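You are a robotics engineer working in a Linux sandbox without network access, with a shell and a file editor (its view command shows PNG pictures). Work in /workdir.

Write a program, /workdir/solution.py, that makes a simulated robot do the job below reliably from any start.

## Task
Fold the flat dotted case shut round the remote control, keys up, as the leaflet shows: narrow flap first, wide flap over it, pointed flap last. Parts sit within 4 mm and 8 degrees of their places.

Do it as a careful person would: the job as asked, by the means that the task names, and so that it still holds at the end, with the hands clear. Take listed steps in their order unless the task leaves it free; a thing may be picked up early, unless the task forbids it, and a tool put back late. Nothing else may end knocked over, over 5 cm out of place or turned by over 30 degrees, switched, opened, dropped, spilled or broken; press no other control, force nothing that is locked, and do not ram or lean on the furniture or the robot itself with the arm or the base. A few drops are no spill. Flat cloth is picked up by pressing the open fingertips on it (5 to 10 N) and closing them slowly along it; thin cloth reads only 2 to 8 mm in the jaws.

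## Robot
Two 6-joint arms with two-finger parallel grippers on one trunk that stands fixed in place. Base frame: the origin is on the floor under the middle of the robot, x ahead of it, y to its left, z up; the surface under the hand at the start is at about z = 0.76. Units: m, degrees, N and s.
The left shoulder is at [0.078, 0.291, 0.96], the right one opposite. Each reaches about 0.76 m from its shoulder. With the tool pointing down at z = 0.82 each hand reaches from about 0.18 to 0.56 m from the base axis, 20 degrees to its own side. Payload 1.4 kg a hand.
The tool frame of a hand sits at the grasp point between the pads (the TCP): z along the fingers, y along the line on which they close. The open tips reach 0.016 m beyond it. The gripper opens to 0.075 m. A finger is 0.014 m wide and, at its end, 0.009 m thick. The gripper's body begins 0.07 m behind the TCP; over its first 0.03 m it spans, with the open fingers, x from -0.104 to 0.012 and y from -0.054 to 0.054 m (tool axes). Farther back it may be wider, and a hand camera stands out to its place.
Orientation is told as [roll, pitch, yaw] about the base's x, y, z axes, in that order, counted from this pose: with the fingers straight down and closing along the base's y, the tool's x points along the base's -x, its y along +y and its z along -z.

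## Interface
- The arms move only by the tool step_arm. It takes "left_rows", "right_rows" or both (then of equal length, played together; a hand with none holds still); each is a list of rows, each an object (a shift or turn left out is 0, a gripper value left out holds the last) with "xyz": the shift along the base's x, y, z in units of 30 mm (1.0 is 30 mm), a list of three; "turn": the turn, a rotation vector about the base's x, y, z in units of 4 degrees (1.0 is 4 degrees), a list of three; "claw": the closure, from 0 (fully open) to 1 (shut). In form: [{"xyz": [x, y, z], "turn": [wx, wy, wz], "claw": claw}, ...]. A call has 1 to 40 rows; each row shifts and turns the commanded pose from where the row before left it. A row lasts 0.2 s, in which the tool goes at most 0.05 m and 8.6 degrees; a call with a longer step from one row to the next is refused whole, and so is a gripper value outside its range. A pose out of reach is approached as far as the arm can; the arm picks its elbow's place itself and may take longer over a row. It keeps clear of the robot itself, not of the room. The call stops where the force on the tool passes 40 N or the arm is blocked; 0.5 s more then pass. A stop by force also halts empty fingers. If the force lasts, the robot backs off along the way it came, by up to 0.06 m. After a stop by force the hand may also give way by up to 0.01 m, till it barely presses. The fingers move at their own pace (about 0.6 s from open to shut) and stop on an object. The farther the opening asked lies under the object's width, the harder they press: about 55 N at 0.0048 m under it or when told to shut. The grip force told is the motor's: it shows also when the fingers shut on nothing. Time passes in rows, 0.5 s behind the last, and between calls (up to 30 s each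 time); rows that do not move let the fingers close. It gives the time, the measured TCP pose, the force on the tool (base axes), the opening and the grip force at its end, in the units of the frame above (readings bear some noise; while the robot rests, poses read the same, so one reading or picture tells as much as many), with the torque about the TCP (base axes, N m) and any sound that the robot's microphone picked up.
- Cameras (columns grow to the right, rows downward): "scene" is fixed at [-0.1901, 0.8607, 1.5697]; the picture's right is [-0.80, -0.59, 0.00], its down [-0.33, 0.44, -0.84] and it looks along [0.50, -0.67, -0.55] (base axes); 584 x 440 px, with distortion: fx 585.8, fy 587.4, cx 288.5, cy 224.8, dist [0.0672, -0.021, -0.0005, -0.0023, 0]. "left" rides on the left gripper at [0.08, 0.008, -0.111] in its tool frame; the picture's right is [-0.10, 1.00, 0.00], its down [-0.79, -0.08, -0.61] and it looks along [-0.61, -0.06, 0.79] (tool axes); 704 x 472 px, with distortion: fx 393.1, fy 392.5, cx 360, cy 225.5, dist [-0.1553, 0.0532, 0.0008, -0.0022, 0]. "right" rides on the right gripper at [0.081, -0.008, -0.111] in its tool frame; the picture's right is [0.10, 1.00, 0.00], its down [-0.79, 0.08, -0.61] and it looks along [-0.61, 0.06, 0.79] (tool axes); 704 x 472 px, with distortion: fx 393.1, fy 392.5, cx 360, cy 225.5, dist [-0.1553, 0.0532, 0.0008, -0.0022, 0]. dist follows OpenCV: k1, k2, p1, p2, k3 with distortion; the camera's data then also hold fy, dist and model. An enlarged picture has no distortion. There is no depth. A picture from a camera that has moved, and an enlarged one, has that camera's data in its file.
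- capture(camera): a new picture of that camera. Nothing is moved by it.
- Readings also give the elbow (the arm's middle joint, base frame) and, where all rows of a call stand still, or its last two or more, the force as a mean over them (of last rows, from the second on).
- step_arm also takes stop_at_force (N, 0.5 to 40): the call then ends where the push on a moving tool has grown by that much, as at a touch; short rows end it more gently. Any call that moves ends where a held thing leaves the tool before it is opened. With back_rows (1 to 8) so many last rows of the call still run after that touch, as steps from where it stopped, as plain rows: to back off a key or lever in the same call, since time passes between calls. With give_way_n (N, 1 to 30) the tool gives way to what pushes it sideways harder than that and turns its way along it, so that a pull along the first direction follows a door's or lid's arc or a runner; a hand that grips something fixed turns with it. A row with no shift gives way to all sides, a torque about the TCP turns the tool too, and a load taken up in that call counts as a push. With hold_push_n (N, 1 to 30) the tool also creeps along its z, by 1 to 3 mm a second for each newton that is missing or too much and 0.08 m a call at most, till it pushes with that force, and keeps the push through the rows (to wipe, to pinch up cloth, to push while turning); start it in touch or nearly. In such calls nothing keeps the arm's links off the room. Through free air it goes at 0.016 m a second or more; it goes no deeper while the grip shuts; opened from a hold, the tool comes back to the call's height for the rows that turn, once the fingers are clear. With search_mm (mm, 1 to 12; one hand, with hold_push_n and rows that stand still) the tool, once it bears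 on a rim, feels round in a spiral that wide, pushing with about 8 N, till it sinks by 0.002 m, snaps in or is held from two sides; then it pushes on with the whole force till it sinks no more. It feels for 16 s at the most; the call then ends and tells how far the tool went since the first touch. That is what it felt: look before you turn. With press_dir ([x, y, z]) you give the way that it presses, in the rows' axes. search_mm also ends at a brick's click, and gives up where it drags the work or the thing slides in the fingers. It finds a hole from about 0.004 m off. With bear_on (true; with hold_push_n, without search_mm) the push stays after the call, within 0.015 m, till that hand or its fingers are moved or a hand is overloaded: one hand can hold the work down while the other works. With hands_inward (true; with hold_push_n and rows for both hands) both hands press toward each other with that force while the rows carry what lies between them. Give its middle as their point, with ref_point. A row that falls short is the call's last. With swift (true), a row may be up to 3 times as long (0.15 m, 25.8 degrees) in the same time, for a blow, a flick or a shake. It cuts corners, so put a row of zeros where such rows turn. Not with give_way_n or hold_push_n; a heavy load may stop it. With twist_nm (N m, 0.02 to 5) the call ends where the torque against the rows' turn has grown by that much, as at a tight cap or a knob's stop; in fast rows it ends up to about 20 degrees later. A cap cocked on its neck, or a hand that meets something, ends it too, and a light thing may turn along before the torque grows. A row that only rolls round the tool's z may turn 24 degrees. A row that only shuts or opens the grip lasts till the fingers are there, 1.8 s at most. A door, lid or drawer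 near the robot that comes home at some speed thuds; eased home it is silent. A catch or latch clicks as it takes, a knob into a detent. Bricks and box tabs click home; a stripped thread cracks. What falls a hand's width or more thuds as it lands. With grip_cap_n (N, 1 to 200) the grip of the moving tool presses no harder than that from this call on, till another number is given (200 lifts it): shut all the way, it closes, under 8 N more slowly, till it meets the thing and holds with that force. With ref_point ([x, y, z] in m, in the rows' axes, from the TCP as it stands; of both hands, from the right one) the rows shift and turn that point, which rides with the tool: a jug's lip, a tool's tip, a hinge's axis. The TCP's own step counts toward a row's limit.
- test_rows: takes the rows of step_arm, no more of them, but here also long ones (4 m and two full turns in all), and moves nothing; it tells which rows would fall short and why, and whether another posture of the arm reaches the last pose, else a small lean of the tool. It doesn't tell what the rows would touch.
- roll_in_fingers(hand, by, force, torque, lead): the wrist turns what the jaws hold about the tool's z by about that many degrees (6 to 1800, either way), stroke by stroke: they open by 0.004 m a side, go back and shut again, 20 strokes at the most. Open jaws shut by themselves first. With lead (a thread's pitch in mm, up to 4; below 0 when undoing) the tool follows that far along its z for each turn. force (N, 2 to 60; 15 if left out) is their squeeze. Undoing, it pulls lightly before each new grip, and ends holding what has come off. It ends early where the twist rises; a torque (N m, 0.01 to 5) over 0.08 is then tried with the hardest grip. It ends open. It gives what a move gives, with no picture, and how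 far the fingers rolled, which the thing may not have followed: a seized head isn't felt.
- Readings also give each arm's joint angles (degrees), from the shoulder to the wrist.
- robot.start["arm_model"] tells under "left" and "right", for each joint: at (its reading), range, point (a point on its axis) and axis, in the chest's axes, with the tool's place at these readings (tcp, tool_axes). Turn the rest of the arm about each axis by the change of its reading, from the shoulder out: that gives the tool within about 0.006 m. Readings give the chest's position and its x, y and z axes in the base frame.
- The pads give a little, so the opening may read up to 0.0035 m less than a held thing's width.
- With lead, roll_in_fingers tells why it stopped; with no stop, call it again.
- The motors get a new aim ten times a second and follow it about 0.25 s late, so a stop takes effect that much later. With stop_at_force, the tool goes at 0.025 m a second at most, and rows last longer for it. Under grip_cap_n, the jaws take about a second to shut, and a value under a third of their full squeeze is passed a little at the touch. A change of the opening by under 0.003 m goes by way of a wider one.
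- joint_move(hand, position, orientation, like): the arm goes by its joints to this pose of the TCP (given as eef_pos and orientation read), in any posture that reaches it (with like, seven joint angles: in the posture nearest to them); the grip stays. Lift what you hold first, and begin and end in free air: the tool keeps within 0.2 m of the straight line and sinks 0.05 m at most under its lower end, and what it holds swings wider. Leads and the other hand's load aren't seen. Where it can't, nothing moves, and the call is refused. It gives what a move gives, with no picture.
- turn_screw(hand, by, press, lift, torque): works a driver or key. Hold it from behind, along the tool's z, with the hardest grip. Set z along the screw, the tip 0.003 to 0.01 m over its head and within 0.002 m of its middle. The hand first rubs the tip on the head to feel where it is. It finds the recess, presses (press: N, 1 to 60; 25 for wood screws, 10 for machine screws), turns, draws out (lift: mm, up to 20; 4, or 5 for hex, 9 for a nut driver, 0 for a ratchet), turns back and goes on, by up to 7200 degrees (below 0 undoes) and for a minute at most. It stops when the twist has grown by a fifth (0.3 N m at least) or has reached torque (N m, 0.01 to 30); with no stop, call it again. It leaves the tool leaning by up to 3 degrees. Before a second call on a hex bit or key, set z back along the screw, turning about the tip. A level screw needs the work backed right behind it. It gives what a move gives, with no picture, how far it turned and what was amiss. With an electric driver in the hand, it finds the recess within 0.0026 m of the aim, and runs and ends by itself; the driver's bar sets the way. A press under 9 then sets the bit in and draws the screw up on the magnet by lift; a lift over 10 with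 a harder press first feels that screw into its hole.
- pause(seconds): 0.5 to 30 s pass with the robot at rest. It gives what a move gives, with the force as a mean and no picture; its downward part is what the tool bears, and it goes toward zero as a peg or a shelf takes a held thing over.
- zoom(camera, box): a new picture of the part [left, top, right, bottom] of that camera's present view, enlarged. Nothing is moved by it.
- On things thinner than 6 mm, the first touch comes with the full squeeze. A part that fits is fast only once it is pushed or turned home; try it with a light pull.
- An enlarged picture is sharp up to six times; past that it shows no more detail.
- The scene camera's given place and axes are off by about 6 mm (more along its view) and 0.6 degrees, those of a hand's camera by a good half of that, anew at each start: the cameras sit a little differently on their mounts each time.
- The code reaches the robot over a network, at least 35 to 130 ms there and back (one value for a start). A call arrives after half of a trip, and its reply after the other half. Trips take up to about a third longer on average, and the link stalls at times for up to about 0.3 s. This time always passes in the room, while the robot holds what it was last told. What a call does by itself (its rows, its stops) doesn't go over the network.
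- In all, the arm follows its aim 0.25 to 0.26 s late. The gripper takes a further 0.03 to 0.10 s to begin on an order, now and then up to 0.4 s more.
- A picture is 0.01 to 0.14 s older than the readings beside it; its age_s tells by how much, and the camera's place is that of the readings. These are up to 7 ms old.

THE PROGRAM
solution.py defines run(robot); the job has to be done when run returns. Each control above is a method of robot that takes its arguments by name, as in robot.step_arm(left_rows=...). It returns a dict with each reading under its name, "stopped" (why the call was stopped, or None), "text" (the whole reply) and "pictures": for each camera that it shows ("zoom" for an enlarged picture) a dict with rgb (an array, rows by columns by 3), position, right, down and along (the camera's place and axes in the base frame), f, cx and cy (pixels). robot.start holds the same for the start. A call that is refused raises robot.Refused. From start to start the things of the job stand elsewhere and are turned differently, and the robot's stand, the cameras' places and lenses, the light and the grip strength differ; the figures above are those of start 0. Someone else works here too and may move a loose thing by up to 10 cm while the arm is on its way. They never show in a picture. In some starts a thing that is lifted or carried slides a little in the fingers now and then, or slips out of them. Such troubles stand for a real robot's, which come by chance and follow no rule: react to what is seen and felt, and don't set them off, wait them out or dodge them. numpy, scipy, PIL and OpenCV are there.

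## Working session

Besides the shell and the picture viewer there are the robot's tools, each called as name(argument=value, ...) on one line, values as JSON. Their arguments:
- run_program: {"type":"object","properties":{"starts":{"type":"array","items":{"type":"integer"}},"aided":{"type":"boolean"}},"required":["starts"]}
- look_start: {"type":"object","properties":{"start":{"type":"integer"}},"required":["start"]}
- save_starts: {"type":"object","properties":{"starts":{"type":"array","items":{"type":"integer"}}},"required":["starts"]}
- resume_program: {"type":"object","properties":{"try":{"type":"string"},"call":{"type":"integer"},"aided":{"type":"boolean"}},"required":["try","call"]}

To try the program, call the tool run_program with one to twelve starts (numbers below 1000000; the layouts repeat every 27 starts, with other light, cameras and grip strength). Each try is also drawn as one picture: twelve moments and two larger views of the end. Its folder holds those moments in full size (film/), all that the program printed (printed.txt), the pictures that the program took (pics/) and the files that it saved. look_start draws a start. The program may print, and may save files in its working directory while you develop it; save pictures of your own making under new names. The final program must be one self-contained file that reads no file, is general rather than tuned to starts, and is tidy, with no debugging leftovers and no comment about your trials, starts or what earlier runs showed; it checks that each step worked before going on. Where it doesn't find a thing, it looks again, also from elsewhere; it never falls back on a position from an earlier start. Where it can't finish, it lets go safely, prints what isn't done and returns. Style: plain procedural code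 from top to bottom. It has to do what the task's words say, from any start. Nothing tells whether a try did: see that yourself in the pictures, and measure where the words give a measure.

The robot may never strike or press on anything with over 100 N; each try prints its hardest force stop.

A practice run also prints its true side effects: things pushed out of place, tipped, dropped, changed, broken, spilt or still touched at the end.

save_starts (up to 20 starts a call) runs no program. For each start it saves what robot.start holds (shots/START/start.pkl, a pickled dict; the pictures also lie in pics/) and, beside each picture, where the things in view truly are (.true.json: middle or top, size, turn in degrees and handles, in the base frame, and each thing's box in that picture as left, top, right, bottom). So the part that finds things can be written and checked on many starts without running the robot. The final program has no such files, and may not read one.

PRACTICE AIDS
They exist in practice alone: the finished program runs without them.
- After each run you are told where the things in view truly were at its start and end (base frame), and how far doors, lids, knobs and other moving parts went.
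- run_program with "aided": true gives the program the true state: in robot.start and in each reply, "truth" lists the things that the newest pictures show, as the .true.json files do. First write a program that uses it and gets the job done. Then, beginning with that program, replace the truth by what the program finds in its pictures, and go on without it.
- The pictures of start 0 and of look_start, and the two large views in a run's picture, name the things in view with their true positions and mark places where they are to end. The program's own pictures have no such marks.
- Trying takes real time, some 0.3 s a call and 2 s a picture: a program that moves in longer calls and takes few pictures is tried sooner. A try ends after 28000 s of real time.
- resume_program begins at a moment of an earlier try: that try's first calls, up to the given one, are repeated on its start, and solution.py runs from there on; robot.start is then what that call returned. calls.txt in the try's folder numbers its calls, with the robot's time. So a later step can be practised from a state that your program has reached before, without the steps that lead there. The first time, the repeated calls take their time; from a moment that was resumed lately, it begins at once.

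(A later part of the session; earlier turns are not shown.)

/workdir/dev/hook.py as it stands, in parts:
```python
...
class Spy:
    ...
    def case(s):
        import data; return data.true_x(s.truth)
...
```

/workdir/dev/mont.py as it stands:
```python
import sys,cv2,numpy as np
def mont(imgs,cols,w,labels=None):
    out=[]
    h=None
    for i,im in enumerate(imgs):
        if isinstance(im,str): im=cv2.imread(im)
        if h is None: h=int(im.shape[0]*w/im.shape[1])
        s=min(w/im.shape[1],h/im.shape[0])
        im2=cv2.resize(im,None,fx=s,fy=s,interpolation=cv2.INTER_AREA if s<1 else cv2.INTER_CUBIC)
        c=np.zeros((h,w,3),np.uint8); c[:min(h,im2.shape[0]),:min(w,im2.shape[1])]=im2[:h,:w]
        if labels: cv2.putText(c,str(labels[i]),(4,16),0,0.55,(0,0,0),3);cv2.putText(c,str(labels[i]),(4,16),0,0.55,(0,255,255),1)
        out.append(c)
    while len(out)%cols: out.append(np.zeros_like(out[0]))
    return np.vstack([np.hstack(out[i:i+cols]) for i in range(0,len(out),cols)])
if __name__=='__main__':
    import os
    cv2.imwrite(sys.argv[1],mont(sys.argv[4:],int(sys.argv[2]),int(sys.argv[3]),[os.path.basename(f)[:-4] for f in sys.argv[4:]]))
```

```bash
cd /workdir; cmp solution.py dev/final_054.py && echo same; cat > /tmp/in.py <<'E'
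import sys,glob,cv2,numpy as np; sys.path.insert(0,'/workdir/dev')
from mont import mont
ims=[];lab=[]
def crop(im,m,pad=20):
    n,l,s,c=cv2.connectedComponentsWithStats(m); k=1+s[1:,4].argmax(); x,y,w,h=s[k,:4]
    cx,cy=x+w//2,y+h//2; W=max(w+pad,int((h+pad)*1.3)); H=int(W/1.3)
    return cv2.warpAffine(im,np.float32([[1,0,W/2-cx],[0,1,H/2-cy]]),(W,H))
for d in sorted(glob.glob('/workdir/runs/05[45]_*')):
    P=sorted(glob.glob(d+'/pics/*t.png')); best=None
    for f in P[12:]:
        im=cv2.imread(f); b,g,r=im.astype(int).transpose(2,0,1)
        red=((r-g>70)&(r-b>50)); m=cv2.morphologyEx(((r-g>14)&(r-b>5)&(r>90)).astype(np.uint8),cv2.MORPH_CLOSE,np.ones((5,5)))
        n,l,s,c=cv2.connectedComponentsWithStats(m)
        if n<2: continue
        k=1+s[1:,4].argmax(); case=(l==k).astype(np.uint8)
        filled=case.copy(); cv2.drawContours(filled,cv2.findContours(case,cv2.RETR_EXTERNAL,cv2.CHAIN_APPROX_SIMPLE)[0],-1,1,-1)
        hole=(filled>0)&(case==0)&(b-r<40)
        if hole.sum()>2500 and (red&(case>0)).sum()>800 and best is None: best=(f,crop(im,case))
    if best: ims.append(best[1]); lab.append(d.split('start')[1]+' '+best[0].split('/')[-1][:3])
    else: print('none',d)
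for f in sorted(glob.glob('/workdir/runs/055_start2197/pics/*.png'))[-2:]:
    im=cv2.imread(f); b,g,r=im.astype(int).transpose(2,0,1)
    ims.append(crop(im,cv2.morphologyEx(((r-g>60)&(r-b>40)).astype(np.uint8),cv2.MORPH_CLOSE,np.ones((7,7))))); lab.append('2197 end')
cv2.imwrite('/tmp/m.png',mont(ims,4,380,lab))
E
python3 /tmp/in.py
```

```text
same
```

View /tmp/m.png

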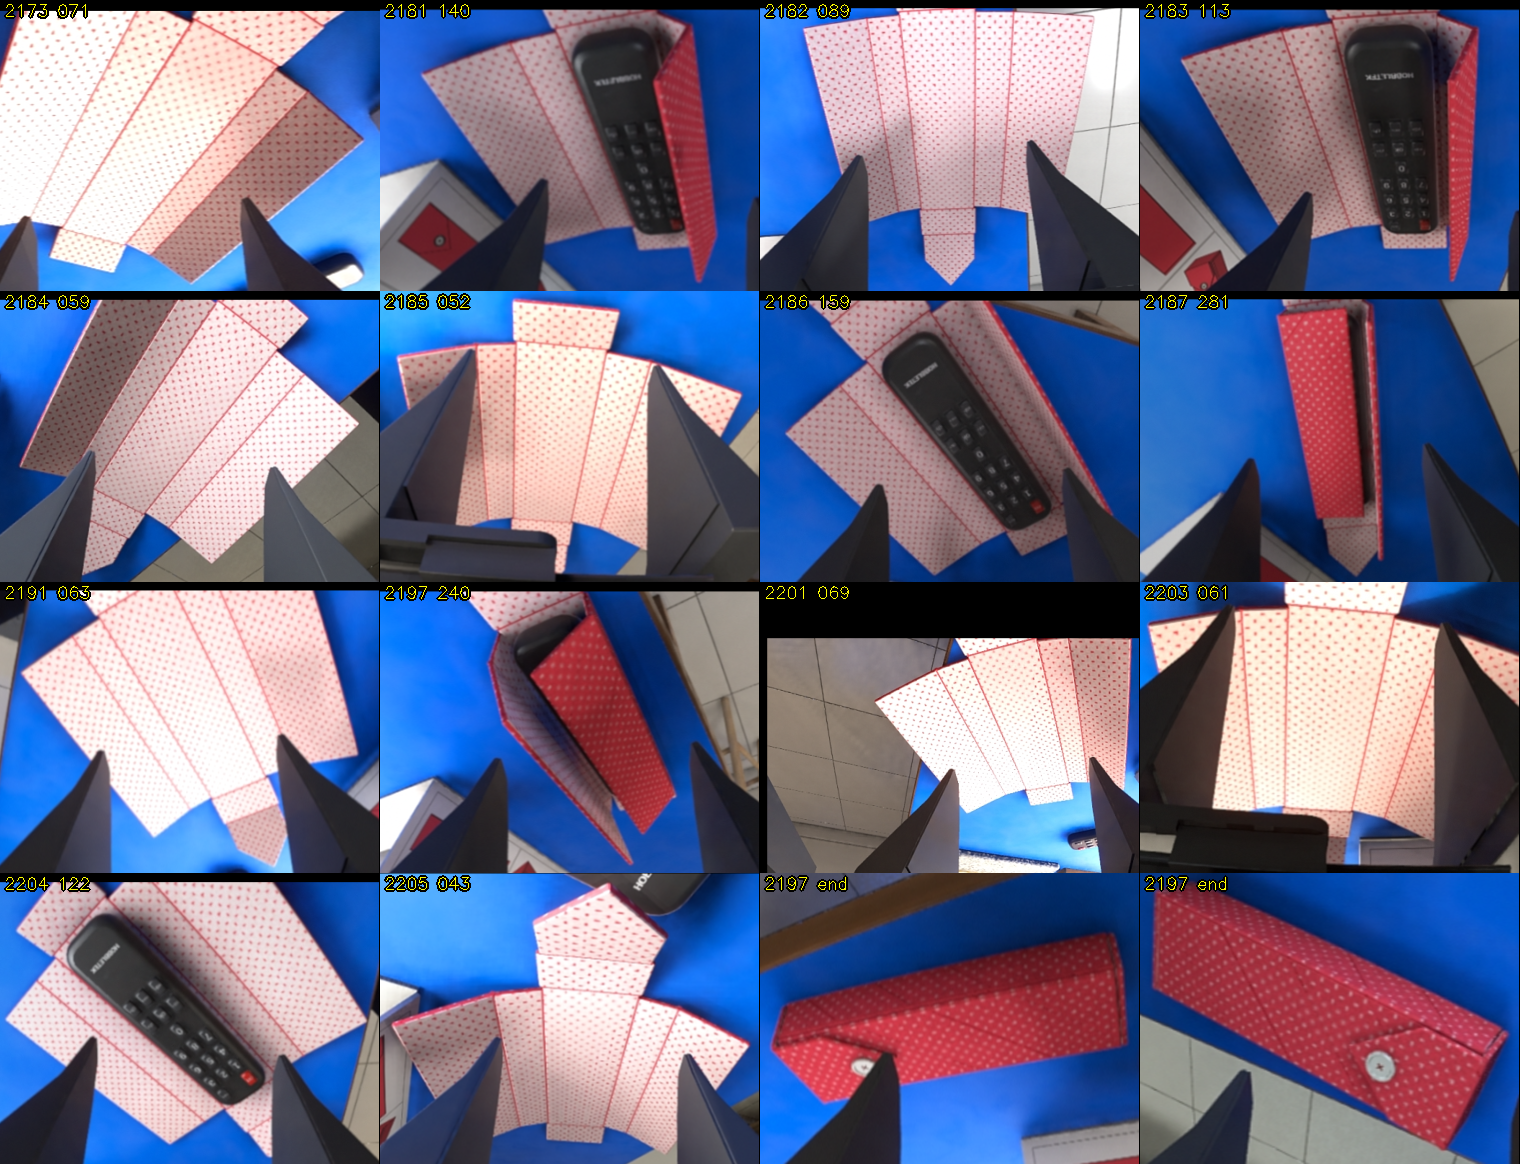

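```bash
cd /workdir; cat > /tmp/in.py <<'E'
import sys,glob,cv2,numpy as np; sys.path.insert(0,'/workdir/dev')
from mont import mont
ims=[];lab=[]
for n in (2173,2182,2184,2185,2187,2191,2197,2201,2203,2205):
    d=glob.glob(f'/workdir/runs/05[45]_start{n}')[0]
    P=sorted(glob.glob(d+'/pics/*t.png')); C=[]
    for f in P[12:45]:
        im=cv2.imread(f); b,g,r=im.astype(int).transpose(2,0,1)
        case=cv2.morphologyEx(((r-g>10)&(r-b>3)&(r>80)).astype(np.uint8),cv2.MORPH_CLOSE,np.ones((9,9)))
        dark=cv2.morphologyEx(((im.max(2)<125)&(abs(r-b)<22)).astype(np.uint8),cv2.MORPH_CLOSE,np.ones((7,7)))
        dark=cv2.morphologyEx(dark,cv2.MORPH_OPEN,np.ones((9,9)))
        k,l,s,c=cv2.connectedComponentsWithStats(dark)
        for i in range(1,k):
            x,y,w,h,a=s[i]
            if 5000<a<30000 and y>3 and y+h<400:
                m=(l==i).astype(np.uint8); ring=(cv2.dilate(m,np.ones((21,21)))>0)&(m==0)
                if case[ring].mean()>0.6: C.append((f,x,y,w,h))
    if not C: print('none',n); continue
    f,x,y,w,h=C[-1]; im=cv2.imread(f); W=max(w+130,int((h+110)*1.3)); H=int(W/1.3)
    ims.append(cv2.warpAffine(im,np.float32([[1,0,W/2-x-w/2],[0,1,H/2-y-h/2]]),(W,H))); lab.append(f'{n} '+f.split('/')[-1][:3])
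cv2.imwrite('/tmp/m.png',mont(ims,4,340,lab))
ims=[];lab=[]
for d in sorted(glob.glob('/workdir/runs/05[45]_*'))[4:]:
    P=sorted(glob.glob(d+'/pics/*t.png'))[12:28]
    ims+=P; lab+=[d[-4:]]+['']*15
cv2.imwrite('/tmp/m2.png',mont(ims,16,124,lab))
E
python3 /tmp/in.py
```

```text
(no output)
```

View /tmp/m.png

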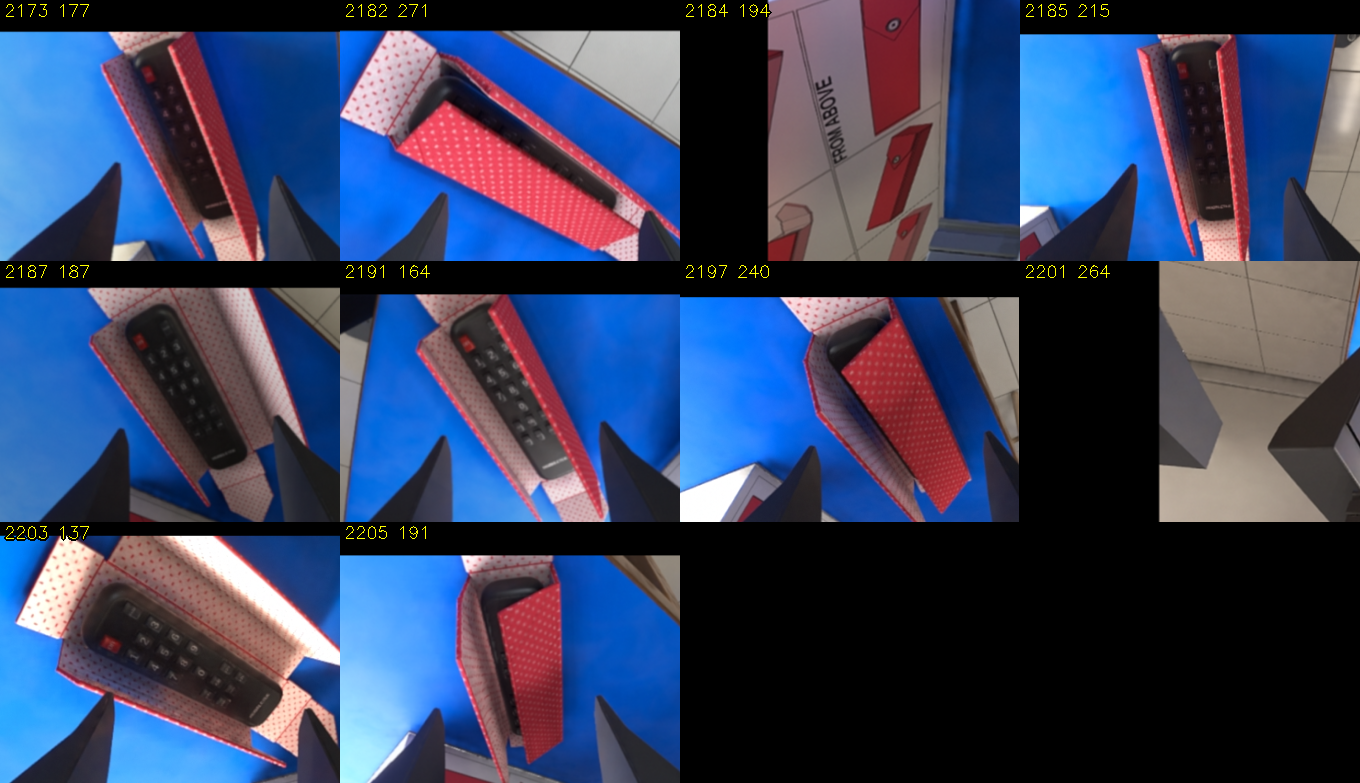

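View /tmp/m2.png

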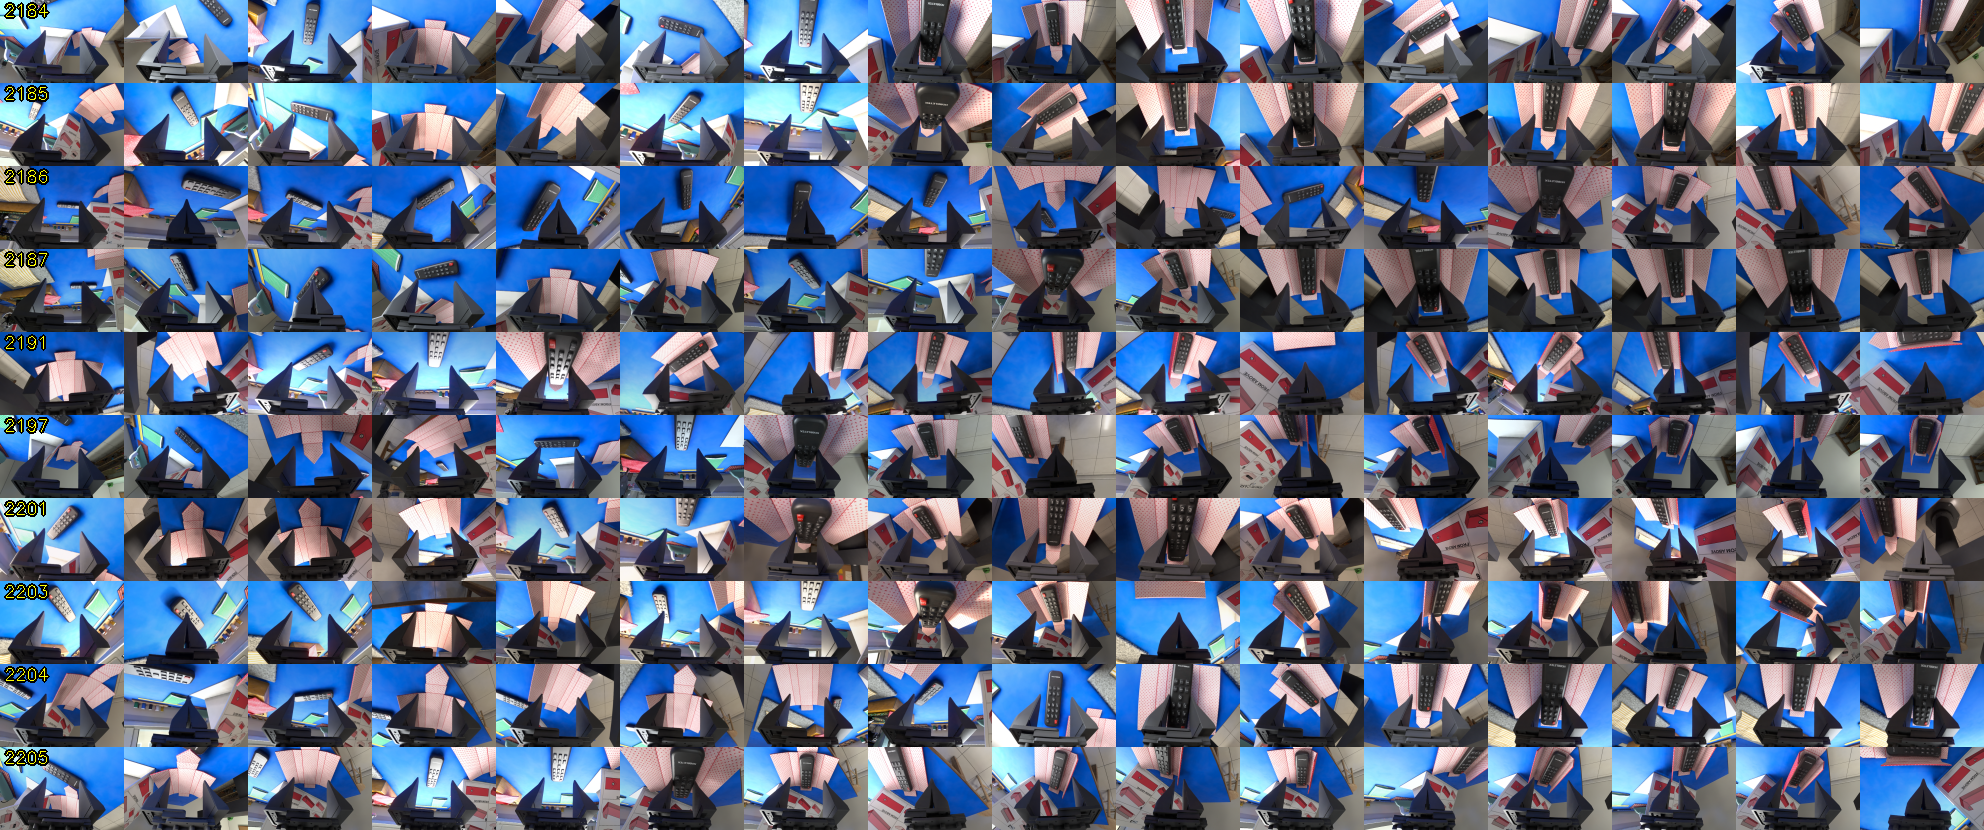

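```bash
cd /workdir; python3 - <<'E'
import sys,glob,cv2; sys.path.insert(0,'dev')
from mont import mont
ims=[];lab=[]
for n,i in ((2184,23),(2201,22),(2197,19),(2205,18),(2182,29),(2182,32)):
    f=sorted(glob.glob(f'runs/05[45]_start{n}/pics/*t.png'))[i]; ims.append(cv2.imread(f)[:330,120:600]); lab.append(f'{n} '+f.split('/')[-1][:3])
cv2.imwrite('/tmp/m.png',mont(ims,3,400,lab))
E
cmp solution.py dev/final_054.py && cmp solution.py runs/055_start2205/solution.py && echo "final = tested"; grep -n -i "start [0-9]\|trial\|earlier\|debug\|truth\|open(" solution.py
```

```text
final = tested
```

View /tmp/m.png

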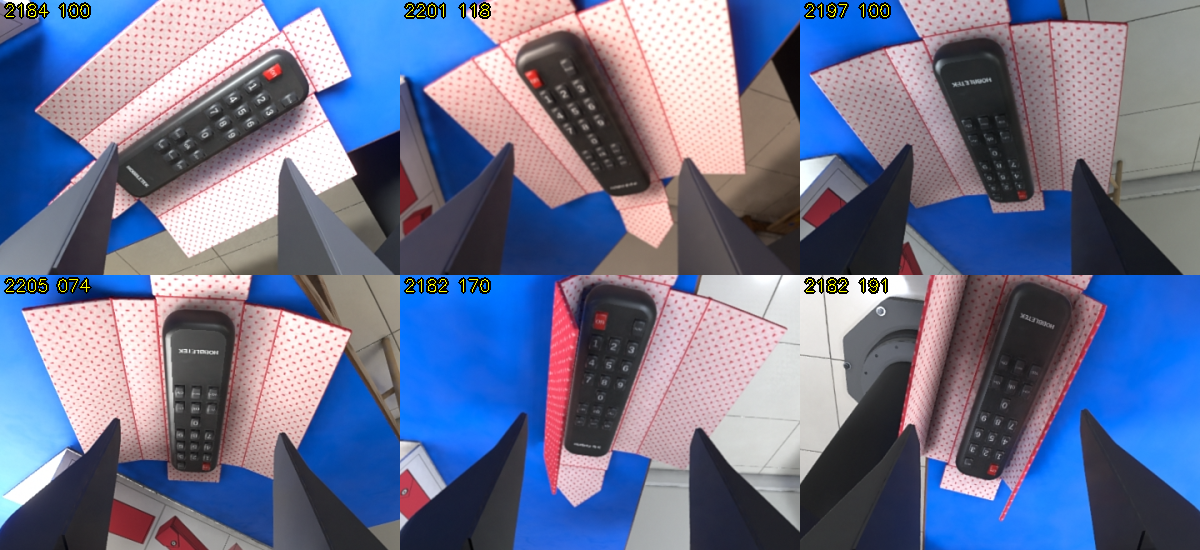

